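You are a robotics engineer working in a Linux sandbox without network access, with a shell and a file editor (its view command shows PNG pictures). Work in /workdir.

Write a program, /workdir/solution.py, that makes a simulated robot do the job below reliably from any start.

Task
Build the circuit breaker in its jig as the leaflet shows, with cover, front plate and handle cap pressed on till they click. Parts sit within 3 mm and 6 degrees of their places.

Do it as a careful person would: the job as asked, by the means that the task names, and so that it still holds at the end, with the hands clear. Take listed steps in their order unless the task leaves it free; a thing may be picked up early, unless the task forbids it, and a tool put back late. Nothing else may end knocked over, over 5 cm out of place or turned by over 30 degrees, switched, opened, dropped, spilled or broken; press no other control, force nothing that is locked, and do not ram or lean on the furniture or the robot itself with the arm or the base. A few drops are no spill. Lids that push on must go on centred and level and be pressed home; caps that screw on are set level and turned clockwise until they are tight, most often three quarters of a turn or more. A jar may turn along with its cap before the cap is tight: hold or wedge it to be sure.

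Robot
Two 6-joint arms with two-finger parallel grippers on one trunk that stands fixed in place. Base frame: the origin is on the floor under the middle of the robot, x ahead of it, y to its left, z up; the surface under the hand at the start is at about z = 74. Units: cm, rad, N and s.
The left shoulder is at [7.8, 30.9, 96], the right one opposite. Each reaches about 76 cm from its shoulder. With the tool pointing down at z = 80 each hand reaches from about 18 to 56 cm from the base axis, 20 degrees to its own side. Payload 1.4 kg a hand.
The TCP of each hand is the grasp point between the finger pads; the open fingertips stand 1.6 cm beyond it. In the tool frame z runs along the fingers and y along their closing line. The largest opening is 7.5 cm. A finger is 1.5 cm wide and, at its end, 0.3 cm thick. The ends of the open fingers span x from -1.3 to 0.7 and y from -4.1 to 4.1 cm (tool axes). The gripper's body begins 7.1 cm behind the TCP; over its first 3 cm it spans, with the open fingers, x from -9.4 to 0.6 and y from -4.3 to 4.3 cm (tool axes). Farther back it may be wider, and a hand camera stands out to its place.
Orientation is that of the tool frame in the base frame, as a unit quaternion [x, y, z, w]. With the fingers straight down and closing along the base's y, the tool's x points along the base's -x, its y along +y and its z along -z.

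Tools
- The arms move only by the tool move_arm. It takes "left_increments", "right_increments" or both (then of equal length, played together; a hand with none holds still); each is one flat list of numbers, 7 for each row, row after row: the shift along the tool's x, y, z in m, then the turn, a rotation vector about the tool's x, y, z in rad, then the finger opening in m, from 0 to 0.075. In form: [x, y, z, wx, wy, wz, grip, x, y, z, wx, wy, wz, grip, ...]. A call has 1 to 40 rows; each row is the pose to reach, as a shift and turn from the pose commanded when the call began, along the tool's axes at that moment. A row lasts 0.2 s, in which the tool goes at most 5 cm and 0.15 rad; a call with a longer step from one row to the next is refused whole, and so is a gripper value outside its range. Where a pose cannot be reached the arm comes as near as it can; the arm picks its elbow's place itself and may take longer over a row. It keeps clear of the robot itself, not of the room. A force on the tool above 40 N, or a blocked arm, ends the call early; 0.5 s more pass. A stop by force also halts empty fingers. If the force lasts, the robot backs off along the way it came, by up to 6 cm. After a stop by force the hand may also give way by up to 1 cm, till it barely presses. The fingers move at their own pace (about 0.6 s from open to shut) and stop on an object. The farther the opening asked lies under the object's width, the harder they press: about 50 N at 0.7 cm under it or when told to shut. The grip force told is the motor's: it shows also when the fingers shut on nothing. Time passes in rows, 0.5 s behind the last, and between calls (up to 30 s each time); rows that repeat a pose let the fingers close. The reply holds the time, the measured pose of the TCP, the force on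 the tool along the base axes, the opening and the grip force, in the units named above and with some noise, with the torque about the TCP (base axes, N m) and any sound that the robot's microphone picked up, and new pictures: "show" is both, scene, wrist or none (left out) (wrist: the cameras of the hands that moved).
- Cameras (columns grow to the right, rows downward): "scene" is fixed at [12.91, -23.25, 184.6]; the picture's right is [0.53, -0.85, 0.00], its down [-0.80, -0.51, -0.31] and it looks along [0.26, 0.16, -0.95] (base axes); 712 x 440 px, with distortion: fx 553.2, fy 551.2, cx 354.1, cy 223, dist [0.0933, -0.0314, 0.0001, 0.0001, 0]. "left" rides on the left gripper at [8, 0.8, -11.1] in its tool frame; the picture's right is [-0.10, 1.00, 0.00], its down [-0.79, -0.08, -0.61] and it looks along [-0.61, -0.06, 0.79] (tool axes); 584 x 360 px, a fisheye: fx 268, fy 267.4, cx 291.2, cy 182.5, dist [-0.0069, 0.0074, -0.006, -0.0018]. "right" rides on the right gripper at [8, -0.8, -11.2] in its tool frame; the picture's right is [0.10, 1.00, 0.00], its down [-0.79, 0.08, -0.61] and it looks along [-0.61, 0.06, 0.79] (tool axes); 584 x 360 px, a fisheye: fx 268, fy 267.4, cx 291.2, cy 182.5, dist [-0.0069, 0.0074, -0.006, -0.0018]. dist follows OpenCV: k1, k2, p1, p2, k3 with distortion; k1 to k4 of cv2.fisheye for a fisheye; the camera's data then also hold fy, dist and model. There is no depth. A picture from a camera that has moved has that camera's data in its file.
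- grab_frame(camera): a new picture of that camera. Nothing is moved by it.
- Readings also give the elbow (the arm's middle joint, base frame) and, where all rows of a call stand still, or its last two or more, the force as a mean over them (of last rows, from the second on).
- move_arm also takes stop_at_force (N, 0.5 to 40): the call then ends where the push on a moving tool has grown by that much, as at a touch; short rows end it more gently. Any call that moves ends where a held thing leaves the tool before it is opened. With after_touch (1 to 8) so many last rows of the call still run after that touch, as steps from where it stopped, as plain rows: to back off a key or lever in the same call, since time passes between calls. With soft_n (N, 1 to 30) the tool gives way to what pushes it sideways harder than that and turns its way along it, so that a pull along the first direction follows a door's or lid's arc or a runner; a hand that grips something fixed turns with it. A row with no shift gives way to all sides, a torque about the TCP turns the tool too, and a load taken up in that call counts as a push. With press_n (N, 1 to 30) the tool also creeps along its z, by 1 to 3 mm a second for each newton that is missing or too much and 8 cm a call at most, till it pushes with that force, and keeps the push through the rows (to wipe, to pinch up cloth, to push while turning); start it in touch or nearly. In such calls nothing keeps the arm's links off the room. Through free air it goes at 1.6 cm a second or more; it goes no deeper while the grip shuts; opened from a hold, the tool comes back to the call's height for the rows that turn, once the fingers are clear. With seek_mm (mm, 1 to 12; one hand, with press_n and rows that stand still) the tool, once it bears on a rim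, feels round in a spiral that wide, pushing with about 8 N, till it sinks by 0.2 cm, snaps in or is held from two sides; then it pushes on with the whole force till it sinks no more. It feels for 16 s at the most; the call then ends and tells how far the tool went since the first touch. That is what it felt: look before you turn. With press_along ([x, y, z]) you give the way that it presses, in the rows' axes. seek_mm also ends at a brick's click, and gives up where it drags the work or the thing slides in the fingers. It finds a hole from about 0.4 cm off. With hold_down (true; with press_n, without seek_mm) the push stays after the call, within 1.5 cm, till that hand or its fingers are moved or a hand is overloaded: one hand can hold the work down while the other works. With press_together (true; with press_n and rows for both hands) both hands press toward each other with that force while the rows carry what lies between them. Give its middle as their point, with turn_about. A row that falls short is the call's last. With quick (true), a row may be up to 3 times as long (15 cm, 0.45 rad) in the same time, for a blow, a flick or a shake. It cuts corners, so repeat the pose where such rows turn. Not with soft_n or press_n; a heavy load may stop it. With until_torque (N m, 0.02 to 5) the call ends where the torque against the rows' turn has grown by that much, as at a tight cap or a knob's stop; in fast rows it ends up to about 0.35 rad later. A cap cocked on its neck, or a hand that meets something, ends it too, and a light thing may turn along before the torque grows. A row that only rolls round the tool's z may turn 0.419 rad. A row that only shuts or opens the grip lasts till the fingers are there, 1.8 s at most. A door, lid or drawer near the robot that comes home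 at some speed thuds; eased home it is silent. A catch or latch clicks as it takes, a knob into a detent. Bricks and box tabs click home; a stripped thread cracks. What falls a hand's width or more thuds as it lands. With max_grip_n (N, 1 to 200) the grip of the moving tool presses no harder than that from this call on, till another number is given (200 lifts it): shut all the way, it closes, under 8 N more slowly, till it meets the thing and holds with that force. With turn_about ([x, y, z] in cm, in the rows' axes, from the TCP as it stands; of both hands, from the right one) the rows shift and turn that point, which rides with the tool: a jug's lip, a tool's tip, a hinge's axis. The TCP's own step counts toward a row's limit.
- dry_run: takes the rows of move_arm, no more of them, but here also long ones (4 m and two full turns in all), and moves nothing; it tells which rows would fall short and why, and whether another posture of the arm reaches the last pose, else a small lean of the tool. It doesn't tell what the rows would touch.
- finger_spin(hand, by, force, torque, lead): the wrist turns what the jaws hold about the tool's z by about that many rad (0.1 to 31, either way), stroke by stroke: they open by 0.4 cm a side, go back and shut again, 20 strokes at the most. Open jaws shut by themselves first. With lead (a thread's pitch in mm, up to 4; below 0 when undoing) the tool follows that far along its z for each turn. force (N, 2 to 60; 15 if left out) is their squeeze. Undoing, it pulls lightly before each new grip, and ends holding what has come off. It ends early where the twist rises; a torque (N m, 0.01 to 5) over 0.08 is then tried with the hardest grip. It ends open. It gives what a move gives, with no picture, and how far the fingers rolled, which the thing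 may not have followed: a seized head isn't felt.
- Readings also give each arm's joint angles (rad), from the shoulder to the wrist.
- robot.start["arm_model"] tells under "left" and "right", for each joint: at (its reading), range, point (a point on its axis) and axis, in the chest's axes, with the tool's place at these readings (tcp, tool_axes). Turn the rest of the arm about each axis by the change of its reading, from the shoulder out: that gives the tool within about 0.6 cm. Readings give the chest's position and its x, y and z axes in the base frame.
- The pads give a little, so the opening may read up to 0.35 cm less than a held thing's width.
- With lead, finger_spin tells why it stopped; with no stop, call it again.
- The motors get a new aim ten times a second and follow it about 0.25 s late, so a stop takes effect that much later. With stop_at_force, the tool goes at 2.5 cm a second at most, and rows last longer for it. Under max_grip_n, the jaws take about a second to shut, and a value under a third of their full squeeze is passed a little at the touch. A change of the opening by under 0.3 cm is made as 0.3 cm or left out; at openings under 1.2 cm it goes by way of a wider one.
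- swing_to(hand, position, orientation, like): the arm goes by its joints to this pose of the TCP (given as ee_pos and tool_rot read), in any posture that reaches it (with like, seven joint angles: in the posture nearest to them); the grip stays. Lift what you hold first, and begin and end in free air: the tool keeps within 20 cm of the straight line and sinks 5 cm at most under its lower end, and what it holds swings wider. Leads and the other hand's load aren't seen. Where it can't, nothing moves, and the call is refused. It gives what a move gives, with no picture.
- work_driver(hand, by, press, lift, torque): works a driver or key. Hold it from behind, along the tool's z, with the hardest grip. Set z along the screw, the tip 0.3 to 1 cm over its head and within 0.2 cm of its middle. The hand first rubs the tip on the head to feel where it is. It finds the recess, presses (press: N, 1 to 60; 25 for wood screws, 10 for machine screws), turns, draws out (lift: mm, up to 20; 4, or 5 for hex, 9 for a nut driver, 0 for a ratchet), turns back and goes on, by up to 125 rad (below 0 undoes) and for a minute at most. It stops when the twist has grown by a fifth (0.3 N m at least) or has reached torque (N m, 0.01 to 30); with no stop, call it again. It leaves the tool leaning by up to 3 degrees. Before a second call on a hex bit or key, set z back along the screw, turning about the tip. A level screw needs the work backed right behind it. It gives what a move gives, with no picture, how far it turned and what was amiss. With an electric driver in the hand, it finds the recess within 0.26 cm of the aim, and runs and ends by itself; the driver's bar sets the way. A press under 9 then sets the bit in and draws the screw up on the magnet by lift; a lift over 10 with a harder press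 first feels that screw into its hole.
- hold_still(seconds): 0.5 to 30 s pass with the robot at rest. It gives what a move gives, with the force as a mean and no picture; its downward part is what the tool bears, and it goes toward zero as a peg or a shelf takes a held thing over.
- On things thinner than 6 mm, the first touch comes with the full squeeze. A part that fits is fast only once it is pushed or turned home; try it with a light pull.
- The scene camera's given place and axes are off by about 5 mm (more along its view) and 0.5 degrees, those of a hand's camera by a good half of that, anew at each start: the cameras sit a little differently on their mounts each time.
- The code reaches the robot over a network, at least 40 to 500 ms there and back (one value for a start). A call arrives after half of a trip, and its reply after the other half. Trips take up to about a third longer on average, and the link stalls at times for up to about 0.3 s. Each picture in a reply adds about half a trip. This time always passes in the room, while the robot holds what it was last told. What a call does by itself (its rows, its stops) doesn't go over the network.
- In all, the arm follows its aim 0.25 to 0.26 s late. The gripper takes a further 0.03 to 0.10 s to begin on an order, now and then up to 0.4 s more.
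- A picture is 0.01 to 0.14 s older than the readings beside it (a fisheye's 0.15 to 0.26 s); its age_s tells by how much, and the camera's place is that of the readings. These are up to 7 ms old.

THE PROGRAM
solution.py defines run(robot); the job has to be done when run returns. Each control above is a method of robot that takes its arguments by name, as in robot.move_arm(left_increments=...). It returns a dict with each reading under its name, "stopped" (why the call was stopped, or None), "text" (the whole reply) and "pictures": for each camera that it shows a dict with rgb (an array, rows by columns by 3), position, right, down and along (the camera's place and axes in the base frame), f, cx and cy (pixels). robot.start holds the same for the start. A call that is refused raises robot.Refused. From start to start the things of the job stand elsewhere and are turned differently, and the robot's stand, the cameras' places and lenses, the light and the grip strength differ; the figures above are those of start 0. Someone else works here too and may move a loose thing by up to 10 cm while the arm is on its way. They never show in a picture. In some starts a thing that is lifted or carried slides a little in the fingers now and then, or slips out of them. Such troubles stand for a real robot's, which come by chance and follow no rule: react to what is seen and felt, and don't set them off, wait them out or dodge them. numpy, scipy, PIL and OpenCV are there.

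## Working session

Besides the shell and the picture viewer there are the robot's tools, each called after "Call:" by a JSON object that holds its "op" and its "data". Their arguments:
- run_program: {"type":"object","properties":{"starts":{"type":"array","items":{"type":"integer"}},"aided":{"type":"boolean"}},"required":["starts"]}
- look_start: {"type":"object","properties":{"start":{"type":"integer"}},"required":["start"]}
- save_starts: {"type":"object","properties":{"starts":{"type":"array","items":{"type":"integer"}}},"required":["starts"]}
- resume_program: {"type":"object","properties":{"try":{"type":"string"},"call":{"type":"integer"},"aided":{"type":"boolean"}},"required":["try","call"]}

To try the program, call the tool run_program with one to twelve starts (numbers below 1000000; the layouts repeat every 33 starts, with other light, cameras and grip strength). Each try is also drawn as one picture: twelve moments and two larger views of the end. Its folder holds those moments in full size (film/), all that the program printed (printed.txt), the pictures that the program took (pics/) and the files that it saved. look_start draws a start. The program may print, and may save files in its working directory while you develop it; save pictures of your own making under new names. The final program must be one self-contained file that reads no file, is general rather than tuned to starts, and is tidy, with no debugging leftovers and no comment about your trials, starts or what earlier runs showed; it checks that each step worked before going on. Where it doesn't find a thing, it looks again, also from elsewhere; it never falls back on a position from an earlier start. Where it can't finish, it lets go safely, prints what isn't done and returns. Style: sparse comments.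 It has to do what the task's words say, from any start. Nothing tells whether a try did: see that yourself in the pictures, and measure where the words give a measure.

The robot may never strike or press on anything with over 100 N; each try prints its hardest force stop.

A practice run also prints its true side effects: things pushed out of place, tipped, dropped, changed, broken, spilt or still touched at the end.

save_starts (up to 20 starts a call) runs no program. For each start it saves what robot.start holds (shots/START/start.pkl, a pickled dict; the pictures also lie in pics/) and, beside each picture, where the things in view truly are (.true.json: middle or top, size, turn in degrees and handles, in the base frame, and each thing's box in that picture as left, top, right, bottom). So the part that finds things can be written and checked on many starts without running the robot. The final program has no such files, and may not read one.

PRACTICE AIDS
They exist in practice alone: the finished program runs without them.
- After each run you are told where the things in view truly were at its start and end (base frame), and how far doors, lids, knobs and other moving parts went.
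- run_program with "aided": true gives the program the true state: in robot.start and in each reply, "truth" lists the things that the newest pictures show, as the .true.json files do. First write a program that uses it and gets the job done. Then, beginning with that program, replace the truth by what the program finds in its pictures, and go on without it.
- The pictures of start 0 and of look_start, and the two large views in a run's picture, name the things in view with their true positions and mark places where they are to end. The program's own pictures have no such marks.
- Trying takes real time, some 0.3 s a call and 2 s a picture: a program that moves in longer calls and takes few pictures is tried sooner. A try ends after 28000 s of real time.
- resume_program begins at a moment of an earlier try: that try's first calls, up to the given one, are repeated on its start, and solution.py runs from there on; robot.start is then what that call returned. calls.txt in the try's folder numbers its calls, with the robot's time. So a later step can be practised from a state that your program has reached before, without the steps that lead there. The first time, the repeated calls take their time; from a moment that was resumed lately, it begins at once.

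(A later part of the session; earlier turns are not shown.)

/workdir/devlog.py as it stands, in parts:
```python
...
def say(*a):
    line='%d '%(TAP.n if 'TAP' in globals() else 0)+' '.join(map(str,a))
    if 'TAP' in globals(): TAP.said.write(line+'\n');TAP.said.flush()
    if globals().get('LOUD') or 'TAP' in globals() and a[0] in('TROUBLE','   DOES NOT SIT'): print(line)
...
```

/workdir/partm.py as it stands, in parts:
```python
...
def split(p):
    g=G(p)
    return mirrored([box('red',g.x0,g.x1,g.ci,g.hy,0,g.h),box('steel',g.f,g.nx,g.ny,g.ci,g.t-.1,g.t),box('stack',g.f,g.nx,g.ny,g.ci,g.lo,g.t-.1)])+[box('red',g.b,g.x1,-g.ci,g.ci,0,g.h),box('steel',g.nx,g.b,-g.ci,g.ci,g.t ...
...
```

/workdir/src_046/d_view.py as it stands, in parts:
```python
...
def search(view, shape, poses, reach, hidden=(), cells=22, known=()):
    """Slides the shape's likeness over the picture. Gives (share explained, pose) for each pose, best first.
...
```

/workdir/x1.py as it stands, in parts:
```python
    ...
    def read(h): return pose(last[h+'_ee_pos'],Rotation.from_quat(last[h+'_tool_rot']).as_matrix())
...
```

```bash
cd /workdir && cat src/k_close.py
```

```text
# ---------------------------------------------------------------- close looks

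def line_of_sight(view, fit):
    sight = apply(fit.place, fit.focus) - view.place[:3, 3]
    return sight / norm(sight)


def levelled(view, fit, thing, doubt=0.04):
    """How far to move a fit along its line of sight towards the thing's height: a part's size tells its distance poorly."""
    focus, sight = apply(fit.place, fit.focus), line_of_sight(view, fit)
    back = norm(focus - view.place[:3, 3]) * swell(thing.kind, sight)
    rise = apply(thing.place, fit.focus)[2] - focus[2] - back * sight[2]
    return sight * (back + rise * sight[2] / (sight[2] ** 2 + doubt + (tilt(view.tool @ DOWN) / 45) ** 2))


def sight(world, view, thing, place, reach):
    """The thing near that place, as a close picture shows it: (score, fit)."""
    shape, hidden = thing.kind.shape, world.scene(view, [thing])
    middle = pose(apply(place, shape.centre))
    poses = [middle @ turn(EZ, a) @ inv(middle) @ place for a in (0, -10, 10, -20, 20)[:1 if thing.kind is RACK else 5]]
    likeness, guess = search(view, shape, poses, reach, hidden)[0]
    fit = Fit(view, [(shape, place)] + hidden, (2, 2, 0.25, 0.004, 0.004, 0.3), (6, 4, 3, 2, 2, 2), guess=guess)
    say('   sight %.2f+%.2f' % (likeness, fit.score), (fit.place - place)[:3, 3], '%.1f' % heading(fit.place @ inv(place)))
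    return likeness + fit.score, fit


def confirm(world, view, thing):
    """Corrects the place of a part, and the calibration for this posture, from a close picture. A barrier goes by its slot."""
    thing = thing.host or thing
    fallen = tilt(thing.place) > 5 and thing.kind is not CAP
    if thing.kind is not JIG:
        score, fit = sight(world, view, thing, thing.place, 0.5 if thing.kind is RACK else 1.5)
        if score < (0.7 if fallen or thing.kind in (TOGGLE, RACK) else 1.0) and fit.score < 0.56:
            raise Trouble('the %s is not where it was' % thing.kind.name, thing.middle)
        place = shifted(fit.place, levelled(view, fit, thing))
        world.move(thing, shifted(place, EZ * (thing.place - place)[2, 3]))
        if fit.score < 0.6 or fallen:
            return
        world.sightings.append(Sighting(view, thing, fit))
    fit = Fit(view, world.case(view), (0.6, 0.6, 0.4, 0.008, 0.008, 0.02), (8, 6, 4, 3, 2, 2))
    if fit.score > 0.65 and fit.seen > 150:
        world.sightings.append(Sighting(view, world.jig, fit))
    before, place = view.tool, thing.place  # dev
    world.solve()
    view.arm.locate(view)
    say('   solved', (view.tool - before)[:3, 3], (thing.place - place)[:3, 3])


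def intruder(world, view, point, radius, own=None):
    """Whether something that is not known stands near a point."""
    spots = [spot for spot in blobs(world, [view], 3.5) if norm((spot - point)[:2]) < radius]
    return any(not own or cv2.pointPolygonTest(footprint(own), tuple(spot[:2]), True) < -1 for spot in spots)


def lettering(view, kind, place):
    """How well the top of a part matches its label, read upright."""
    text, width = kind.label
    ink = cv2.putText(np.zeros((120, 300), np.uint8), text, (20, 90), cv2.FONT_HERSHEY_SIMPLEX, 3, 255, 13)
    x, y, w, h = cv2.boundingRect(ink)
    ink = cv2.resize(ink[y:y + h, x:x + w], (int(width / 0.04), 15), interpolation=cv2.INTER_AREA)
    ink = cv2.GaussianBlur(np.pad(ink, 3).astype(np.float32), (0, 0), 1.2)
    x, y = np.meshgrid(np.arange(0.6, -0.61, -0.04), np.arange(1, -1.01, -0.04), indexing='ij')
    top = np.stack([x, y, 0 * x + kind.shape.hi[2]], -1)
    seen = view.sample(view.pixels(apply(place, top)).reshape(*x.shape, 2))[..., 0]
    return np.abs(cv2.matchTemplate(seen, ink, cv2.TM_CCOEFF_NORMED)).max()


def ridge(profile):
    return profile - np.maximum(np.minimum.accumulate(profile), np.minimum.accumulate(profile[::-1])[::-1])


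def cap_signs(world, view, thing):
    """How much a picture speaks for each way round of the cap: its top has a white line, its foot the socket."""
    x, y = np.meshgrid(np.linspace(-0.5, 0.5, 21), np.linspace(-0.75, 0.75, 11), indexing='ij')
    eye, signs = view.place[:3, 3], np.zeros(4)
    for k, place in enumerate(thing.place @ CAP.twins):
        points = apply(place, np.c_[x.ravel(), y.ravel(), np.full(x.size, CAP.shape.hi[2])])
        far = np.linalg.norm(points - eye, axis=1)
        rays = (points - eye) / far[:, None]
        facing = -rays.mean(0) @ place[:3, 2]
        if facing > 0.3 and (cast(world.scene(view, [thing]), eye, rays)[0] < far).mean() < 0.1:
            red, green, _ = np.moveaxis(view.sample(view.pixels(points).reshape(*x.shape, 2)), -1, 0)
            pale, middle = green[:, 1:-1].mean(1) / (red[:, 1:-1].mean(1) + 1), red[7:14].mean(0)
            hollow = 1 - middle[4:7].mean() / (min(middle[:2].mean(), middle[-2:].mean()) + 1)
            if ridge(pale).max() > 0.15:
                signs[k] += 2.5
            elif hollow > 0.11:
                signs[k - 2] += min(7 * hollow, 2.5)
            elif facing > 0.45:
                signs[[k, k - 2]] -= 0.5
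    return signs


def spine_step(world, view, thing, place):
    """How much a picture speaks for a barrier lying that way round: the step of its spine shows as a thin line."""
    x, z = np.meshgrid(np.arange(-2.56, -1.3, 0.04), np.arange(0.5, 5.2, 0.2))
    eye = view.place[:3, 3]
    ahead = apply(inv(place), eye) - (-1.96, 0, 2.8)
    points = apply(place, np.stack([x, 0 * x + 0.14 * np.sign(ahead[1]), z], -1)).reshape(-1, 3)
    far, uv = np.linalg.norm(points - eye, axis=1), view.pixels(points)
    clear = view.inside(uv) & (cast(world.scene(view, [thing]), eye, (points - eye) / far[:, None])[0] > far)
    rows = clear.reshape(x.shape).all(1)
    if rows.sum() < 6 or ahead[0] < 0.2 * norm(ahead) or abs(ahead[1]) < 0.3 * norm(ahead):
        return 0
    light = np.median(np.log(view.sample(uv.reshape(*x.shape, 2)).sum(2)[rows] + 30), 0)
    return np.clip(max(ridge(light)[6:-8].max(), ridge(-light)[6:-8].max()) / 0.04 - 1, -0.5, 1.5)


def top_edge(view, place):
    """How thick the top of a standing barrier shows at its one end, in the middle and at its other end."""
    x, y = np.meshgrid(np.linspace(-2.6, 2.6, 53), np.linspace(-0.46, 0.46, 47), indexing='ij')
    light = view.sample(view.pixels(apply(place, np.stack([x, y, 0 * x + 5.6], -1))).reshape(*x.shape, 2))[..., ::2].sum(2)
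    slopes = [np.gradient(zone.mean(0)) for zone in (light[:5], light[12:-12], light[-5:])]
    return np.array([(slope[23:].argmin() + 23 - slope[:23].argmax()) * 0.02 for slope in slopes])


def flattened(kind, place):
    """The nearest place in which the part rests on the table."""
    rest = kind.rests[rest_of(kind, place)]
    level = turn(EZ, heading(place @ inv(rest))) @ rest
    return shifted(level, (apply(place, kind.balance) - apply(level, kind.balance)) * (1, 1, 0) + EZ * TABLE)


def find_spine(world, views, thing):
    """The place of a stray barrier, with its spine where the pictures show it."""
    facing, level = thing.place[:3, 1], max(thing.place @ BARRIER.twins, key=lambda t: t[2, 2])
    places = [free_fit(world, [view], BARRIER, level, (0.4, 0.4, 0.2, 0.03, 0.03, 0.03), [thing]).place for view in views]
    evidence = np.sum([[spine_step(world, view, thing, way) for way in place @ BARRIER.twins] for view, place in zip(views, places)], 0)
    say('   spine', evidence)
    if level[2, 2] > 0.8:
        thick = np.median([top_edge(view, place) for view, place in zip(views, places)], 0) - 0.3
        evidence = np.maximum(evidence, 0) / 2 + thick @ np.array([(20, 6, -6, 0), (-14, 14, -14, 0), (-6, 6, 20, 0)]) - (2, 3, 2, 0)
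        say('   top', thick, evidence)
    place = level @ BARRIER.twins[evidence.argmax()]
    return max(place, place @ CAPSIZE, key=lambda t: t[:3, 1] @ facing + 2 * t[2, 2])


def examine_stray(world, thing):
    """Finds anew, from near by, how a part lies that may have fallen or be propped on something."""
    kind, middle, views = thing.kind, thing.middle, []
    for arm, bearing in itertools.product(world.nearest_arms(middle), (0, 45, -45, 90, -90, 130, -130)):
        if len(views) < 5:
            views += clearest(world, world.look(arm, middle, 17, 0, 20, bearing), middle, 2, [thing])
    world.things.remove(thing)
    relief, options = world.relief(world.all(RACK) + world.all(BARRIER)), []
    for fit in sorted(stray_fits(world, views, kind, np.r_[middle[:2], TABLE], 5), key=lambda f: -f.score * f.seen):
        flat = flattened(kind, fit.place)
        place = flat if kind is not BARRIER and np.abs(apply(flat - fit.place, kind.shape.points)[:, 2]).max() < 0.5 else fit.place
        if len(options) < 6 and plausible(world, relief, kind, place) and not any(alike(kind, place, t, 0.5, 0.2) for _, t in options):
            options.append((2 * fit.score if kind is BARRIER else judge(world, Thing(kind, place), views, 0.4)[0], place))
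    if kind is not BARRIER:
        options.append((judge(world, thing, views, 0.6)[0] + 0.1 if views else 1, thing.place))
    say('   astray', kind.name, *['%.2f %s %s |' % (s, apply(t, kind.shape.centre), t[2, :3]) for s, t in options])
    score, place = max(options[:1] if kind is BARRIER else options, key=lambda option: option[0], default=(0, None))
    if score < 0.8:
        raise Trouble('the %s is not where it was' % kind.name, middle)
    world.things.append(thing)
    world.move(thing, as_before(kind, place, thing.place))
    if kind is BARRIER:
        thing.local = find_spine(world, views, thing)
    thing.astray, thing.sure = False, kind is BARRIER or kind.twins is None


def examine(world, thing):
    """Settles which way round a part stands that looks much the same when turned."""
    kind, evidence = thing.kind, np.zeros(len(thing.kind.twins))
    for arm, bearing in itertools.product(world.nearest_arms(thing.middle), (0, 90, -90, 45, -45, 130, -130)):
        views = world.look(arm, thing.middle, 16, 0, 25 if kind is CAP else 10, bearing)
        for view in clearest(world, views, thing.middle, kind.shape.radius, [thing]):
            if kind is TOGGLE:
                scores = np.array([sight(world, view, thing, way, 1.5)[0] for way in thing.place @ kind.twins])
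                if scores.max() < 0.65:
                    raise Trouble('the %s is not where it was' % kind.name, thing.middle)
                evidence += 8 * scores
                continue
            confirm(world, view, thing)
            if kind is CAP:
                evidence += cap_signs(world, view, thing)
            else:
                evidence += [10 * lettering(view, kind, way) for way in thing.place @ kind.twins]
        say('   examine', kind.name, evidence)
        if np.diff(np.sort(evidence))[-1] > 1:
            break
    world.move(thing, thing.place @ kind.twins[evidence.argmax()])
    thing.sure = True


def look_again(world, spot, sought):
    """Forgets the loose parts round a spot that are no longer there, and finds them anew."""
    spot, views = np.r_[spot[:2], TABLE], []
    for arm, (far, lean, bearing) in itertools.product(world.nearest_arms(spot), ((30, 0, 0), (26, 10, 60), (26, 10, -60))):
        if len(views) < 3:
            views += world.look(arm, spot, far, 0, lean, bearing)
    spots = [spot]
    for thing in [t for t in world.things if t.kind in ORDER and t.host is not world.jig and (t.kind is sought or not t.host)]:
        seeing = clearest(world, views, thing.middle, thing.kind.shape.radius, [thing])[:3]
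        if seeing and norm(thing.middle - spot) < 18:
            score, fits = judge(world, thing, seeing, 1.0)
            say('   still there?', thing.kind.name, thing.middle, '%.2f' % score, np.array([fit.score for fit in fits]))
            if max(fit.score for fit in fits) < 0.4 if thing.host else score < 1.0 or norm((thing.middle - spot)[:2]) < 1:
                world.things.remove(thing)
                spots += [thing.middle] * (norm((thing.middle - spot)[:2]) > 4)
    detect_missing(world, views, spots, sought)


def look_everywhere(world, sought):
    """Looks over the whole table for what is missing, from other places each time."""
    views = [view for arm in world.arms for spot in SURVEY[arm.side]
             for view in world.look(arm, np.r_[spot + DICE.uniform(-5, 5, 2), TABLE], 28, DICE.uniform(-40, 40))]
    views += [view for arm in world.arms for view in world.look(arm, world.jig.middle, 26, 0, 15, DICE.uniform(-60, 60))]
    detect_missing(world, views, [world.jig.middle + EX * x for x in (-5, 5)], sought)


def texture(view):
    detail = np.log(view.rgb + 15)
    detail -= cv2.GaussianBlur(detail, (0, 0), 2.5)
    return detail / np.sqrt(cv2.GaussianBlur((detail ** 2).sum(2), (0, 0), 4) + 0.002)[..., None]


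class Held(Thing):
    """A part in the fingers; its place is given in the tool's frame.

    vague, deep: how much less sure that is than after a plain grip, all round and along the camera's line of sight.
    """

    def __init__(self, world, arm, thing, guess):
        super().__init__(thing.kind, guess)
        self.width, self.troubles, ahead = arm.opening, 0, apply(guess, thing.kind.shape.centre) - arm.eye[:3, 3]
        self.vague, self.deep = 1, 2.5 if thing.kind is BARRIER else 1 + (tilt(arm.tool @ DOWN) / 40) ** 2
        self.bias, self.sight = ahead * swell(thing.kind, arm.tool[:3, :3] @ ahead), ahead / norm(ahead)
        if thing.kind is not BARRIER:
            view = arm.picture()
            fit = self.fit(world, view, (0.4, 0.05, 0.3, 0.003, 0.006, 0.006), view.tool)
            self.bias = levelled(view, fit, thing, 0.35) @ view.tool[:3, :3]
            change = untwist(inv(guess) @ shifted(inv(view.tool) @ fit.place, self.bias))
            self.local = guess @ twist(change * np.clip(fit.score / 0.3 - 1, 0, 1))
            self.remember(view, fit)
            off = untwist(self.local @ inv(guess))  # dev
            say('   held %.2f' % fit.score, off[:3], np.degrees(off[3:]), 'bias %.2f' % self.bias[2])

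    def shown(self, view):
        return self.kind.shape, view.tool @ shifted(self.local, -self.bias)

    def fit(self, world, view, spread, frame, guess=None):
        return Fit(view, [self.shown(view)] + world.scene(view, [self]), spread, (8, 6, 4, 3, 2, 2), frame, guess)

    def remember(self, view, fit):
        window = np.stack(np.meshgrid(np.arange(120, 460), np.arange(60, 330)), -1)
        which = cast([self.shown(view), (hand(round(view.opening, 1)), view.tool)], view.place[:3, 3], view.rays(window))[3]
        part, fingers = (cv2.dilate(np.float32(which == k).reshape(window.shape[:2]), np.ones((n, n))) for k, n in ((0, 3), (1, 5)))
        self.mask = part * (1 - fingers)
        self.look = texture(view)[60:330, 120:460] * self.mask[..., None]
        self.score, self.sight = fit.score, line_of_sight(view, fit) @ view.tool[:3, :3]

    def still(self, view):
        """Whether the part shows on the very pixels that it did."""
        now = texture(view)[35:355, 114:466]
        scale = (self.look ** 2).sum() * cv2.matchTemplate((now ** 2).sum(2), self.mask, cv2.TM_CCORR)
        match = cv2.matchTemplate(now, self.look, cv2.TM_CCORR) / np.sqrt(np.maximum(scale, 1e-6))
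        say('   still %.2f of %.2f' % (match[24:27, 5:8].max(), match.max()))
        return match[24:27, 5:8].max() >= max(match.max(), 0.35)

    def slid(self, world, view):
        """Whether the part has slid in the fingers; if so, its place follows."""
        if self.kind is BARRIER or self.still(view):
            return False
        shape, across = self.kind.shape, np.cross(view.tool[:3, 1], EZ)
        upright = pose(view.tool[:3, 3], np.c_[across / norm(across), view.tool[:3, 1], np.cross(across / norm(across), view.tool[:3, 1])])
        fit = self.fit(world, view, (0.1, 0.03, 0.4, 0.003, 0.02, 0.006), upright)
        if fit.score < 0.75 * self.score:
            poses = [view.tool @ turn(EY, a) @ self.local for a in (0, -10, 10, -20, 20, -35, 35)]
            others = [self.fit(world, view, (1, 0.03, 1, 0.003, 0.5, 0.006), upright, guess)
                      for _, guess in search(view, shape, poses, 1.5, world.scene(view, [self]))[:3]]
            fit = max([fit] + [other for other in others if other.score > fit.score + 0.15], key=lambda f: f.score)
        seen = shifted(inv(view.tool) @ fit.place, self.bias)
        moved = np.sqrt((np.cross(apply(seen, shape.marks) - apply(self.local, shape.marks), self.sight) ** 2).sum(1).mean())
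        off = untwist(seen @ inv(self.local))  # dev
        say('   hand %.2f' % fit.score, off[:3], np.degrees(off[3:]), 'moved %.2f' % moved)
        if fit.score < 0.4 or moved < 0.1:
            return False
        self.local, self.vague = seen, 1.6
        self.remember(view, fit)
        return True


def side_viewpoint(world, arm, tool, goal):
    """From where the other hand sees a place in the jig from the side, well clear of this one."""
    other, point = world.other(arm), apply(world.jig.place @ goal, EZ * 5)
    (x, y, _), way = point - other.chain.base, -EY * np.sign(other.chain.base[1])
    across, taken = 90 * way[1] - np.degrees(np.arctan2(y, x)), cKDTree(apply(tool, HAND_POINTS))
    for far, lean, share in itertools.product((26, 31, 36, 41), (35, 25), (0.7, 0.4, 1, 0.2)):
        t = world.viewpoint(other, point, far, 0, lean, across * share)
        if t is not None and extent(t[None], other.grip, way) + extent(tool[None], arm.grip, -way) < 0:
            if taken.query(apply(t, np.vstack([HAND_POINTS, finger_points(other.grip)])))[0].min() > 8:
                return t


def side_view(world, arm, goal):
    """The other hand's picture of a place in the jig, if it gets one."""
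    other, viewpoint = world.other(arm), side_viewpoint(world, arm, arm.tool, goal)
    if viewpoint is None:
        world.park(other)
        return None
    if norm((other.tool - viewpoint)[:3, 3]) > 2:
        world.drive(other, viewpoint)
    view = other.picture()
    view.beside = [(hand(round(arm.opening, 1)), arm.tool)]
    return view


def find_square(view, place, hidden, reach, angles, cell=0.05):
    """A barrier shows as a plain square, whatever lies behind it. Gives (score, its shift and turn in its own plane)."""
    shape, eye, slack, found = BARRIER.shape, view.place[:3, 3], int(reach / cell), []
    middle = place @ pose(shape.centre)
    face = 0.14 * np.sign(apply(inv(middle), eye)[1])
    wide, high = np.rint(np.ptp(shape.points, axis=0)[::2] / cell).astype(int) + 1
    x, z = np.meshgrid(*[(np.arange(n + 2 * slack) - (n - 1) / 2 - slack) * cell for n in (wide, high)])
    sides, ends, inner = np.zeros((3, high, wide), np.float32)
    sides[:, [0, -1]], ends[[0, -1]], inner[5:-5, 5:-5] = 1, 1, -0.06
    for angle in np.radians(angles):
        points = apply(middle @ twist(np.r_[0, face, 0, 0, angle, 0]), np.stack([x, 0 * x, z], -1))
        rays = (points - eye)[::4, ::4]
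        far = np.linalg.norm(rays, axis=2)
        clear = cast(hidden, eye, (rays / far[..., None]).reshape(-1, 3))[0].reshape(far.shape) > far - 0.1
        clear = cv2.resize(cv2.erode(clear.astype(np.float32), np.ones((5, 5))), x.shape[::-1])
        seen = np.log(view.sample(view.pixels(points).reshape(*x.shape, 2)) + 15)
        grey = (np.hypot(x, z) < max(reach, 2)) & (clear > 0.5) & (np.ptp(seen, axis=2) < 0.25)
        if not grey.any():
            continue
        dz, dx = (np.linalg.norm(d, axis=2) / cell for d in np.gradient(seen, axis=(0, 1)))
        unlike = np.linalg.norm(seen - np.median(seen[grey], axis=0), axis=2)
        total = sum(cv2.matchTemplate(np.float32(np.tanh(m) * clear), t, cv2.TM_CCORR)
                    for m, t in ((dx / 0.8, sides), (dz / 0.8, ends), (np.maximum(unlike / 0.2 - 1, 0), inner)))
        row, col = np.unravel_index(total.argmax(), total.shape)
        length = ((sides + ends) * clear[row:row + high, col:col + wide]).sum()
        shift = rot(EY * angle) @ (np.array([col - slack, 0, row - slack]) * cell)
        found.append((total.max(), total.max() / max(length, 100), np.r_[shift, 0, angle, 0]))
    return max(found, key=lambda f: f[0], default=(0, 0, np.zeros(6)))[1:]


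def measure_held(world, arm, view, goal, seat, least):
    """Corrects the place of a part in the fingers by how the side view shows it over its seat. Gives whether it has."""
    held, middle = arm.held, pose(arm.held.kind.shape.centre)
    place, hidden = find_seat(world, view, held.kind, goal) @ inv(seat) @ arm.tool @ held.place, world.scene(view)
    if held.kind is BARRIER:
        score, change = find_square(view, place, hidden, 0.8, np.arange(-6, 6.1, 0.5))
        if score < 0.5 or np.abs(change[[0, 2, 4]] / (0.8, 0.8, 0.1)).max() > 0.9:
            change = find_square(view, place, hidden, 3.5, np.arange(-44, 46, 2), 0.1)[1]
            score, more = find_square(view, place @ middle @ twist(change) @ inv(middle), hidden, 0.3, np.arange(-2, 2.1, 0.5))
            ways = twist(change) @ twist(more) @ np.array([turn(EY, a) for a in (0, 90, -90)])
            pad = apply(inv(held.place @ middle), EZ * 0.8)
            change = untwist(min(ways, key=lambda way: norm(apply(way, pad) - pad) + 1.5 * norm(untwist(way)[3:])))
    else:
        fit = Fit(view, [(held.kind.shape, place)] + hidden, (0.4, 0.1, 0.2, 0.003, 0.02, 0.006), (8, 6, 4, 3, 2, 2))
        score, change = fit.score - 0.1, untwist(inv(place @ middle) @ fit.place @ middle) * (1, 0, 0.5, 0, 1, 0)
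    say('   side %.2f' % score, change[:3], np.degrees(change[3:]))
    if score < 0.45 or norm(change * (1, 1, 0.5, 0, 2.8, 0)) < least:
        return False
    held.local, held.deep = held.local @ middle @ twist(change) @ inv(middle), 0.6
    held.bias = held.bias + held.local[:3, :3] @ change[:3]
    return True


def barrier_sits(world, view, thing):
    seat = find_seat(world, view, BARRIER, thing.local)
    score, off = find_square(view, seat, world.scene(view, [thing]), 1.2, np.arange(-12, 12.1))
    say('   side sits %.2f' % score, off[:3], np.degrees(off[3:]))
    return score > 0.3 and norm(off[:3]) < 0.35 and abs(off[4]) < 0.1


def find_seat(world, view, kind, goal):
    """Where the picture puts a place in the jig."""
    jig, reaches, shapes = world.jig, (6, 4, 3, 2, 2, 2), world.case(view)
    frame = pose((jig.place @ goal)[:3, 3])
    fit = Fit(view, shapes, (0.3, 0.3, 0.2, 0.004, 0.004, 0.008), reaches, frame)
    for step in (0.5, 1, 1.5):
        if fit.score < 0.66 - step / 8 and fit.seen > 80:
            fit = max([fit] + [Fit(view, shapes, (0.6, 0.6, 0.3, 0.006, 0.006, 0.012), reaches, frame, shifted(jig.place, step * d))
                               for d in (EX, -EX, EY, -EY)], key=lambda f: f.score * (f.seen > 80))
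    if fit.score > 0.65 and fit.seen > 80:
        world.sightings.append(Sighting(view, jig, fit))
    place = fit.place if fit.score > 0.4 and fit.seen > 40 else jig.place
    off = untwist(inv(goal) @ inv(jig.place) @ fit.place @ goal)  # dev
    say('   jig %.2f %d' % (fit.score, fit.seen), off[:3], np.degrees(off[3:]))
    for host in world.all(kind.host):
        shapes = [(host.kind.shape, place @ host.local)] + world.scene(view, [host])
        fit = Fit(view, shapes, (0.06, 0.06, 0.002, 0.0002, 0.0002, 0.01), reaches[2:])
        off = untwist(inv(place @ host.kind.seats[0]) @ fit.place)  # dev
        say('   host %.2f %d' % (fit.score, fit.seen), off[:3], np.degrees(off[3:]))
        place = (fit.place if fit.score > 0.4 else place @ host.local) @ inv(host.kind.seats[0])
    return place @ goal


def whereabouts(world, views, thing):
    """Whether these pictures together show a part in its seat, and where in the jig, if at all. No more are taken than needed."""
    shape, middle, place, weight, pull = thing.kind.shape, pose(thing.kind.shape.centre), None, 0, 0
    play = np.diag([0.1, 0.1, 0.06, *[0.035 if thing.kind is BARRIER else 0.012] * 2, 0.03]) ** 2
    least = 0.57 if thing.kind is SPLITTER else 0.45  # back to front, half of its edges still fit
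    for view in views:
        seat, hidden = find_seat(world, view, thing.kind, thing.seat), world.scene(view, [thing])
        fit = Fit(view, [(shape, seat)] + hidden, (0.3, 0.3, 0.3, 0.05, 0.05, 0.05), (8, 6, 4, 3, 2, 2))
        if fit.score < least and fit.seen > 20:
            poses = [seat @ middle @ turn(axis, a) @ inv(middle) for axis in (EX, EY, EZ) for a in (-16, -6, 6, 16)]
            fits = [Fit(view, [(shape, seat)] + hidden, (1, 1, 1, 0.2, 0.2, 0.2), (6, 4, 3, 2, 2, 2), guess=guess)
                    for _, guess in search(view, shape, poses, 2.5, known=hidden)[:3]]
            fit = max([fit] + [f for f in fits if f.seen > 20 and norm(apply(f.place - seat, shape.centre)[:2]) < 2], key=lambda f: f.score)
        say('   sits %.2f %d' % (fit.score, fit.seen))
        if fit.score > least:
            sighting, to_middle = Sighting(view, thing, fit), adjoint(inv(middle))
            sure = np.linalg.inv(to_middle @ np.linalg.inv(sighting.white.T @ sighting.white) @ to_middle.T + play / 2)
            weight, pull = weight + sure, pull + sure @ to_middle @ (untwist(inv(seat) @ view.place @ inv(sighting.back)) + sighting.pull)
            off = np.linalg.solve(weight, pull)
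            misfit = off @ np.linalg.solve(np.linalg.inv(weight) + play / 2, off)
            say('   off', off[:3], np.degrees(off[3:]), 'misfit %.1f' % misfit)
            if misfit < 12:
                return True, thing.seat @ twist(np.clip(off, -0.12, 0.12) * (1, 1, 0, 0, 0, 1))
            place = thing.seat @ middle @ twist(off) @ inv(middle)
    return place is not None and norm(off[:3]) < 0.2 and norm(off[3:]) < 0.07, place


def views_round(world, arms, thing):
    for arm, bearing in itertools.product(arms, (0, 70, -70)):
        views = world.look(arm, thing.middle, 20, 0, 20, bearing)
        yield from clearest(world, views, thing.middle + EZ * thing.kind.shape.centre[2], 1, [thing])


def sits(world, arm, thing):
    """The whereabouts of a part that this hand has let go, as seen from over it or else from farther off."""
    side = thing.kind is BARRIER and side_view(world, arm, thing.local)
    if side and barrier_sits(world, side, thing):
        return True, thing.local
    return whereabouts(world, itertools.chain([] if side else [arm.picture()], views_round(world, [arm], thing)), thing)


def recheck(world, thing):
    """Finds out whether a part is home or lies near its seat; if it is not to be seen there, it is forgotten."""
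    home, place = whereabouts(world, views_round(world, world.nearest_arms(thing.middle), thing), thing)
    if place is None:
        world.things.remove(thing)
        raise Trouble('the %s is not in its place' % thing.kind.name, thing.middle)
    thing.home, thing.astray, thing.local = home and not thing.kind.clicks, not home and thing.kind is not BARRIER, place


def check_neighbours(world, arm):
    """Casts doubt on the parts that were fitted before and no longer show where they should."""
    view = arm.latest
    jig = find_seat(world, view, JIG, np.eye(4))
    for thing in [t for t in world.things[:-1] if t.host is world.jig]:
        fit = Fit(view, [(thing.kind.shape, jig @ thing.local)] + world.scene(view, [thing]),
                  (0.1, 0.1, 0.03, 0.003, 0.003, 0.02), (4, 3, 2, 2))
        if fit.seen > 60 and fit.score < 0.3:
            say('   GONE?', thing.kind.name, thing.local[:3, 3], '%.2f %d' % (fit.score, fit.seen))
            thing.home = None
```

```bash
cd /workdir && cat > bend.py <<'E'
import re,sys,glob,numpy as np
np.set_printoptions(precision=2,suppress=True,linewidth=170)
def vecs(l): return [np.array(v.split(),float) for v in re.findall(r'\[([^\]]*)\]',l)]
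rows=[]
for f in sorted(sum([glob.glob('runs/%s_*/say.txt'%r) for r in sys.argv[1:]],[])):
    L=open(f).read().split('\n');cur=None;p=[];n=0
    for i,l in enumerate(L):
        if re.match(r'\d+ [a-z]',l): cur=l if 'phase barrier' in l else None;n=0;p=[]
        if not cur: continue
        if '   peck' in l: p.append(l)
        if '   aim' in l: n+=1;last=p;p=[]
        if '   end' in l:
            a,b=vecs(last[0]),vecs(last[-1]);lev=float(re.search(r'\] (-?[\d.]+) \[',last[-1])[1])
            after=[]
            for m in L[i+1:i+40]:
                if re.match(r'\d+ [a-z]',m): break
                if 'side sits' in m: after.append(m.split('sits')[1].strip())
                if 'DOES NOT' in m: after.append('NOT')
            arm=re.findall(r' ([LR])y\d+/(\d+)',cur)[-1]
            print(f.split('/')[1][-3:],l.split()[0],arm[0]+arm[1],n,'z %.2f lev %.2f'%(b[0][2],lev),'drift',(b[0]-a[0])[:2],'F %.1f'%b[2][2],'end',vecs(l)[0],' '.join(after)[:60])
E
python3 bend.py 046 | cut -c1-170
```

```text
193 555 R40 1 z -0.02 lev -1.70 drift [0.18 0.03] F 10.5 end [ 0.13 -0.04  0.09] 0.40 [0.1  0.   0.04] [0. 3. 0.]
193 587 R40 1 z -0.03 lev -1.70 drift [0.13 0.04] F 9.1 end [ 0.14 -0.05  0.1 ] 0.30 [0.   0.   0.05] [0. 4. 0.]
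193 613 L20 2 z 0.07 lev -1.05 drift [-0.16  0.04] F 7.2 end [-0.11 -0.11  0.14] 0.18 [ 0.05  0.   -0.05] [0. 0. 0.]
193 637 L30 1 z -0.00 lev -1.23 drift [-0.05 -0.1 ] F 7.7 end [-0.05 -0.09  0.04] 0.31 [0.  0.  0.1] [0. 2. 0.]
194 405 L40 1 z 0.05 lev -1.70 drift [0.03 0.02] F 6.1 end [ 0.04 -0.06  0.13] 0.27 [0.1  0.   0.05] [0. 2. 0.]
194 428 L40 1 z -0.00 lev -1.70 drift [0.12 0.08] F 7.1 end [ 0.05 -0.04  0.07] 0.52 [ 0.04  0.   -0.3 ] [0. 1. 0.]
194 453 L0 2 z -0.01 lev -0.90 drift [-0.03  0.1 ] F 5.9 end [0.2  0.02 0.15] 0.13 [0. 0. 0.] [0. 1. 0.]
194 476 L10 1 z -0.01 lev -0.90 drift [-0.06  0.07] F 8.4 end [0.05 0.07 0.07] 0.23 [0.06 0.   0.15] [0. 2. 0.]
195 471 R40 2 z -0.09 lev -1.67 drift [0.16 0.01] F 9.7 end [0.07 0.05 0.19] 0.38 [-0.    0.   -0.05] [0. 2. 0.]
195 503 R40 1 z -0.21 lev -1.69 drift [-0.02 -0.09] F 8.7 end [ 0.02 -0.06  0.01] 0.44 [0. 0. 0.] [0. 3. 0.]
195 523 L35 1 z -0.15 lev -1.30 drift [-0.15  0.04] F 5.2 end [ 0.09  0.03 -0.01] 0.27 [ 0.05  0.   -0.05] [0. 0. 0.]
195 548 L40 1 z -0.17 lev -1.59 drift [-0.32 -0.01] F 7.1 end [-0.12  0.01 -0.04] 0.30 [0.01 0.   0.1 ] [0. 3. 0.]
196 390 R40 1 z -0.04 lev -1.44 drift [0.06 0.08] F 11.7 end [ 0.01 -0.04  0.06] 0.30 [ 0.05  0.   -0.1 ] [0. 2. 0.]
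196 433 L30 6 z -0.61 lev -1.41 drift [ 0.27 -0.24] F 2.4 end [ 0.49 -1.02 -0.34] 0.14 [-0.89  0.   -1.36] [  0. -12.   0.] NOT
196 485 R40 1 z 0.53 lev -0.32 drift [0.08 0.03] F 6.0 end [ 0.08 -0.04  0.64] 0.19 [0.05 0.   0.9 ] [0. 3. 0.] NOT 0.39 [0.05 0.   0.2 ] [
196 523 L0 1 z -0.12 lev -0.90 drift [-0.1   0.12] F 6.0 end [0.1  0.03 0.08] 0.26 [0.01 0.   0.15] [0. 3. 0.]
196 558 R0 3 z -0.10 lev -0.90 drift [-0.13  0.  ] F 6.9 end [-0.07  0.04 -0.05] 0.28 [ 0.05  0.   -0.1 ] [0. 2. 0.]
197 604 R45 2 z -0.04 lev -1.70 drift [-0.09  0.07] F 8.4 end [0.08 0.03 0.03] 0.30 [-0.01  0.   -0.15] [0. 2. 0.]
197 685 R45 12 z -0.47 lev -1.70 drift [0.21 0.11] F 4.5 end [ 0.29 -0.06 -0.29] 0.37 [0.1  0.   0.04] [0. 3. 0.]
197 711 L20 2 z -0.17 lev -1.01 drift [0.12 0.04] F 5.1 end [ 0.    0.01 -0.05] 0.13 [-0.04  0.    0.15] [0. 4. 0.]
197 753 L20 1 z -0.15 lev -1.12 drift [ 0.03 -0.09] F 6.7 end [ 0.07  0.11 -0.08] 0.35 [0.05 0.   0.15] [0. 1. 0.]
198 570 L40 1 z -0.03 lev -1.70 drift [0.04 0.  ] F 6.7 end [-0.07 -0.05  0.04] 0.37 [ 0.04  0.   -0.1 ] [0. 3. 0.]
198 590 L40 1 z -0.16 lev -1.70 drift [ 0.32 -0.01] F 6.6 end [ 0.25 -0.04 -0.1 ] 0.85 [-0.06  0.   -0.1 ] [0. 4. 0.]
198 615 L0 2 z -0.05 lev -0.90 drift [-0.06  0.18] F 4.4 end [0.13 0.05 0.1 ] 0.22 [ 0.   0.  -0.1] [0. 0. 0.]
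198 644 L10 2 z -0.11 lev -0.90 drift [-0.01  0.06] F 5.4 end [-0.04  0.04 -0.04] 0.33 [0.   0.   0.05] [0. 1. 0.]
199 619 R35 1 z 0.23 lev -1.40 drift [0.21 0.01] F 9.7 end [-0.39 -0.06  0.58] 0.46 [-0.01  0.   -0.15] [0. 2. 0.]
199 639 R40 1 z -0.07 lev -1.56 drift [0.13 0.01] F 9.8 end [ 0.04 -0.06  0.06] 0.21 [-0.05  0.    0.05] [0. 3. 0.]
199 664 L10 1 z -0.12 lev -1.16 drift [-0.05  0.07] F 4.6 end [-0.12 -0.02  0.1 ] 0.13 [ 0.01  0.   -0.3 ] [ 0. -1.  0.]
199 710 L20 8 z -0.35 lev -1.39 drift [ 0.04 -0.03] F 4.8 end [-0.09 -0.03 -0.05] 
212 380 R30 1 z -0.17 lev -1.04 drift [ 0.05 -0.07] F 7.8 end [ 0.06 -0.08 -0.08] 0.32 [-0.    0.   -0.05] [0. 4. 0.]
212 400 R30 1 z -0.10 lev -1.08 drift [ 0.23 -0.02] F 7.6 end [ 0.07 -0.05 -0.01] 0.31 [0.05 0.   0.1 ] [0. 2. 0.]
212 419 L10 1 z -0.31 lev -1.05 drift [-0.06 -0.02] F 3.1 end [-0.14 -0.09 -0.04] 
212 442 L10 2 z -0.29 lev -1.15 drift [ 0.06 -0.01] F 4.1 end [-0.15 -0.08 -0.12] 
213 499 R30 1 z 0.00 lev -1.06 drift [0.16 0.06] F 10.6 end [ 0.01 -0.13  0.08] 0.35 [-0.    0.   -0.05] [0. 3. 0.]
213 521 R30 1 z 0.05 lev -1.12 drift [ 0.32 -0.05] F 8.7 end [ 0.19 -0.08  0.15] 0.30 [0.05 0.   0.05] [0. 1. 0.]
213 544 L0 1 z -0.32 lev -0.93 drift [0.04 0.02] F 4.8 end [ 0.02 -0.09 -0.15] 
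213 563 L10 1 z -0.33 lev -1.11 drift [-0.09 -0.19] F 4.8 end [-0.06 -0.03 -0.21] 
214 643 R40 1 z 0.25 lev -1.62 drift [0.16 0.05] F 12.6 end [ 0.07 -0.08  0.32] 0.38 [-0.01  0.   -0.1 ] [0. 3. 0.]
214 663 R45 1 z 0.09 lev -1.70 drift [0.17 0.1 ] F 11.2 end [ 0.19 -0.08  0.18] 0.36 [0.05 0.   0.05] [0. 3. 0.]
214 682 L10 1 z 0.10 lev -1.16 drift [0.06 0.05] F 4.4 end [-0.22 -0.04  0.38] 
214 735 L20 11 z 0.13 lev -1.39 drift [0.   0.11] F 5.6 end [ 0.09 -0.01  0.34] 
215 483 L45 1 z -0.24 lev -1.70 drift [0.06 0.03] F 6.5 end [ 0.03 -0.01 -0.15] 0.30 [0.1 0.  0.1] [0. 2. 0.]
215 502 L40 1 z 0.56 lev 0.50 drift [ 0.04 -0.11] F 0.4 end [-0.02 -0.06  0.6 ] 0.82 [-0.11  0.   -0.14] [0. 5. 0.]
215 528 L0 2 z -0.06 lev -0.90 drift [-0.05  0.08] F 6.7 end [ 0.14 -0.05  0.1 ] 0.19 [0.05 0.   0.1 ] [0. 0. 0.]
215 552 L10 1 z -0.06 lev -0.90 drift [ 0.07 -0.01] F 5.0 end [0.03 0.01 0.05] 0.33 [-0.03  0.    0.2 ] [0. 5. 0.]
216 494 L45 2 z -0.22 lev -1.70 drift [ 0.19 -0.1 ] F 5.2 end [-0.06  0.02 -0.01] 0.25 [-0.    0.   -0.05] [0. 2. 0.]
216 527 L40 3 z -0.18 lev -1.70 drift [ 0.02 -0.01] F 6.4 end [ 0.07 -0.04 -0.13] 0.46 [-0.12  0.   -0.34] [0. 4. 0.]
216 550 L10 1 z -0.02 lev -0.90 drift [ 0.07 -0.11] F 5.1 end [-0.03 -0.07  0.01] 0.13 [ 0.05  0.   -0.15] [0. 1. 0.]
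216 573 L10 1 z -0.01 lev -0.90 drift [ 0.08 -0.09] F 6.3 end [-0.03  0.02  0.05] 0.26 [0.  0.  0.2] [0. 1. 0.]
```

```bash
cd /workdir && awk '$1>=390 && $1<=437' runs/046_start196/say.txt | grep -v 'peck\|MARK' | cut -c1-190; echo; awk '$1>=604 && $1<=753' runs/046_start197/say.txt | grep  'jig\|aim\|phase\|side' | cut -c1-120 | head -120
```

```text
390    aim [-0. -0.] through 0.99 drop 0.00
390    end [ 0.01 -0.04  0.06]
394    jig 0.88 709 [ 0.16 -0.12  0.06] [-0.04 -0.01 -0.29]
394    side sits 0.30 [ 0.05  0.   -0.1 ] [0. 2. 0.]
394 phase barrier [10.03  1.7   1.31] phas [43. 25.] Ly30/30=3.9
397    rehearsed [-0.01 -0.04  0.12]
398    sight 0.85+0.79 [ 0.13 -0.1   0.08] -0.5
398    solved [ 0. -0.  0.] [-0.   -0.02  0.  ]
399    at [ 0.12 -0.02  0.09] [ 0.16  0.04 -0.34] [0.  1.  0.8]
400    grip 0.37 of 0.28
402    rehearsed [-0.36  0.34 -0.45]
403    rehearsed [ 0.11 -0.12  0.19]
405    jig 0.68 315 [-0.33 -0.3   0.17] [-0.15 -0.   -0.09]
407    jig 0.79 625 [0.09 0.18 0.07] [0.39 0.16 0.33]
407    side 0.60 [-0.5   0.   -0.11] [ 0. -1.  0.]
409    aim [-0. -0.] through 0.00 drop 0.00
411    jig 0.93 368 [ 0.48 -0.43  0.23] [-0.19 -0.08 -0.23]
412    jig 0.80 621 [0.09 0.18 0.07] [0.4  0.16 0.35]
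412    side 0.58 [ 0.15  0.   -0.05] [0. 1. 0.]
414    aim [ 0.03 -0.03] through 0.00 drop 0.00
416    jig 0.80 612 [0.08 0.16 0.06] [0.38 0.15 0.34]
416    side 0.59 [-0.1   0.    0.05] [0. 2. 0.]
418    aim [-0.02 -0.04] through 0.00 drop 0.00
420    jig 0.79 610 [0.08 0.14 0.06] [0.39 0.18 0.33]
420    side 0.59 [0.  0.  0.1] [0. 1. 0.]
422    aim [ 0.03 -0.08] through 0.00 drop 0.00
424    jig 0.58 367 [ 0.11 -0.65  0.32] [-0.21 -0.19 -0.45]
425    jig 0.79 608 [0.11 0.14 0.08] [0.42 0.15 0.3 ]
425    side 0.58 [-0.1  0.   0.1] [0. 1. 0.]
427    aim [ 0.08 -0.13] through 0.00 drop 0.00
429    jig 0.79 603 [0.11 0.12 0.09] [0.39 0.13 0.34]
429    side 0.55 [-0.3   0.    0.11] [0.  2.5 0. ]
433    aim [ 0.07 -0.07] through 0.61 drop 0.00
433    end [ 0.49 -1.02 -0.34]
437    jig 0.80 590 [0.11 0.12 0.07] [0.38 0.17 0.26]
437    side sits 0.14 [-0.89  0.   -1.36] [  0. -12.   0.]

604    aim [ 0.04 -0.  ] through 0.99 drop 0.00
608    jig 0.86 643 [-0.02  0.1   0.09] [-0.29 -0.02 -0.05]
608    side sits 0.30 [-0.01  0.   -0.15] [0. 2. 0.]
608 phase barrier [10.03  1.7   1.31] phas [53. 30.] Ly45/45>[30.  0.]=12.2 then phas [53. 30.] Ry45/45=0.0
631    jig 0.94 220 [-0.16 -0.46  0.32] [ 0.14 -0.02 -0.33]
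633    jig 0.87 614 [-0.02  0.06  0.04] [-0.24 -0.05 -0.  ]
633    side 0.66 [0.05 0.   0.1 ] [0.  0.5 0. ]
635    aim [-0. -0.] through 0.00 drop 0.14
637    jig 0.89 212 [-0.05 -0.07  0.2 ] [ 0.07  0.04 -0.02]
638    jig 0.87 616 [-0.02  0.08  0.05] [-0.2  -0.07  0.  ]
638    side 0.69 [-0.2   0.    0.25] [ 0.  -0.5  0. ]
640    aim [-0.01 -0.03] through 0.00 drop 0.25
642    jig 0.87 618 [0.   0.09 0.06] [-0.22 -0.07 -0.  ]
642    side 0.57 [ 0.19  0.   -0.41] [0. 2. 0.]
644    aim [ 0.01 -0.06] through 0.00 drop 0.42
646    jig 0.87 618 [0.01 0.1  0.05] [-0.21 -0.05  0.02]
646    side 0.71 [-0.32  0.    0.49] [ 0.  -2.5  0. ]
648    aim [-0.   -0.06] through 0.00 drop 0.20
650    jig 0.85 248 [-0.07 -0.45  0.33] [ 0.13 -0.02 -0.33]
651    jig 0.88 618 [0.02 0.1  0.04] [-0.22 -0.01  0.01]
651    side 0.68 [ 0.29  0.   -0.51] [0. 1. 0.]
653    aim [-0.02 -0.07] through 0.00 drop 0.00
655    jig 0.88 619 [0.03 0.12 0.06] [-0.23 -0.02  0.03]
655    side 0.60 [-0.19  0.    0.31] [0. 2. 0.]
657    aim [-0.02 -0.06] through 0.00 drop 0.85
659    jig 0.88 621 [0.04 0.12 0.05] [-0.23 -0.    0.02]
659    side 0.67 [-0.16  0.    0.2 ] [ 0.  -1.5  0. ]
661    aim [-0.02 -0.03] through 0.00 drop 0.85
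663    jig 0.84 180 [0.09 0.02 0.08] [ 0.12 -0.03  0.11]
664    jig 0.88 622 [0.04 0.13 0.05] [-0.24 -0.02  0.03]
664    side 0.75 [-0.05  0.    0.1 ] [ 0. -2.  0.]
666    aim [-0.02  0.02] through 0.00 drop 0.85
668    jig 0.88 619 [0.01 0.16 0.05] [-0.22 -0.03  0.  ]
668    side 0.84 [-0.05  0.   -0.  ] [ 0. -4.  0.]
670    aim [-0.02 -0.02] through 0.00 drop 0.00
672    jig 0.88 620 [0.01 0.16 0.05] [-0.23 -0.05  0.02]
672    side 0.72 [ 0.72  0.   -0.78] [0. 2. 0.]
674    aim [-0.01 -0.01] through 0.00 drop 0.00
676    jig 0.90 219 [-0.01 -0.14  0.18] [ 0.08  0.   -0.09]
677    jig 0.88 621 [0.02 0.18 0.05] [-0.26 -0.06  0.08]
677    side 0.76 [-0.56  0.    0.54] [ 0.  -1.5  0. ]
679    aim [-0.01 -0.03] through 0.00 drop 0.00
681    jig 0.89 621 [0.03 0.14 0.06] [-0.24 -0.05  0.06]
681    side 0.80 [ 0.24  0.   -0.3 ] [0. 1. 0.]
685    aim [ 0.03 -0.03] through 0.99 drop 0.00
689    jig 0.87 619 [0.05 0.16 0.08] [-0.22 -0.06  0.06]
689    side sits 0.37 [0.1  0.   0.04] [0. 3. 0.]
689 phase barrier [-10.03   1.7    1.31] phas [56. 31.] Ly20/20=1.3
700    jig 0.71 714 [ 0.01 -0.07  0.12] [-0.02 -0.12  0.08]
702    jig 0.81 586 [-0.02 -0.18 -0.04] [-0.16  0.07  0.49]
702    side 0.65 [-0.1  0.   0.1] [ 0.  -1.5  0. ]
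704    aim [-0. -0.] through 0.00 drop 0.00
706    jig 0.72 708 [-0.02 -0.06  0.13] [-0.06 -0.12  0.19]
707    jig 0.81 583 [-0.04 -0.19 -0.06] [-0.2   0.07  0.5 ]
707    side 0.62 [ 0.05  0.   -0.  ] [0.  1.5 0. ]
711    aim [-0.05 -0.01] through 0.99 drop 0.00
715    jig 0.80 512 [-0.04 -0.17 -0.04] [-0.24  0.05  0.51]
715    side sits 0.13 [-0.04  0.    0.15] [0. 4. 0.]
719    jig 0.72 809 [-0.04 -0.22  0.16] [-0.21 -0.16  0.36]
719 phase barrier [-10.03  -1.7    1.31] phas [58. 31.] Ly20/20=3.3
731    jig 0.74 714 [ 0.08 -0.   -0.02] [-0.17 -0.17  0.15]
733    jig 0.76 473 [-0.   -0.2  -0.09] [-0.21  0.04  0.43]
733    side 0.73 [ 0.05  0.   -0.1 ] [0. 0. 0.]
734    aim [-0. -0.] through 0.00 drop 0.00
736    jig 0.72 720 [0.05 0.05 0.07] [-0.05 -0.13  0.07]
737    jig 0.76 474 [-0.01 -0.18 -0.08] [-0.17  0.03  0.49]
737    side 0.65 [-0.05  0.    0.1 ] [ 0.  -1.5  0. ]
738    aim [ 0.04 -0.04] through 0.00 drop 0.00
740    jig 0.77 473 [-0.02 -0.15 -0.08] [-0.2   0.05  0.45]
740    side 0.72 [-0.05  0.    0.1 ] [0. 1. 0.]
741 TROUBLE the phase barrier does not go in
741 phase barrier [-10.03  -1.7    1.31] phas [58. 31.] Ly20/20=3.3
747    jig 0.70 719 [0.09 0.04 0.07] [-0.05 -0.11  0.19]
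749    jig 0.76 474 [-0.03 -0.18 -0.11] [-0.23  0.03  0.42]
749    side 0.68 [0.   0.   0.15] [0. 0. 0.]
753    aim [-0. -0.] through 0.95 drop 0.00
```

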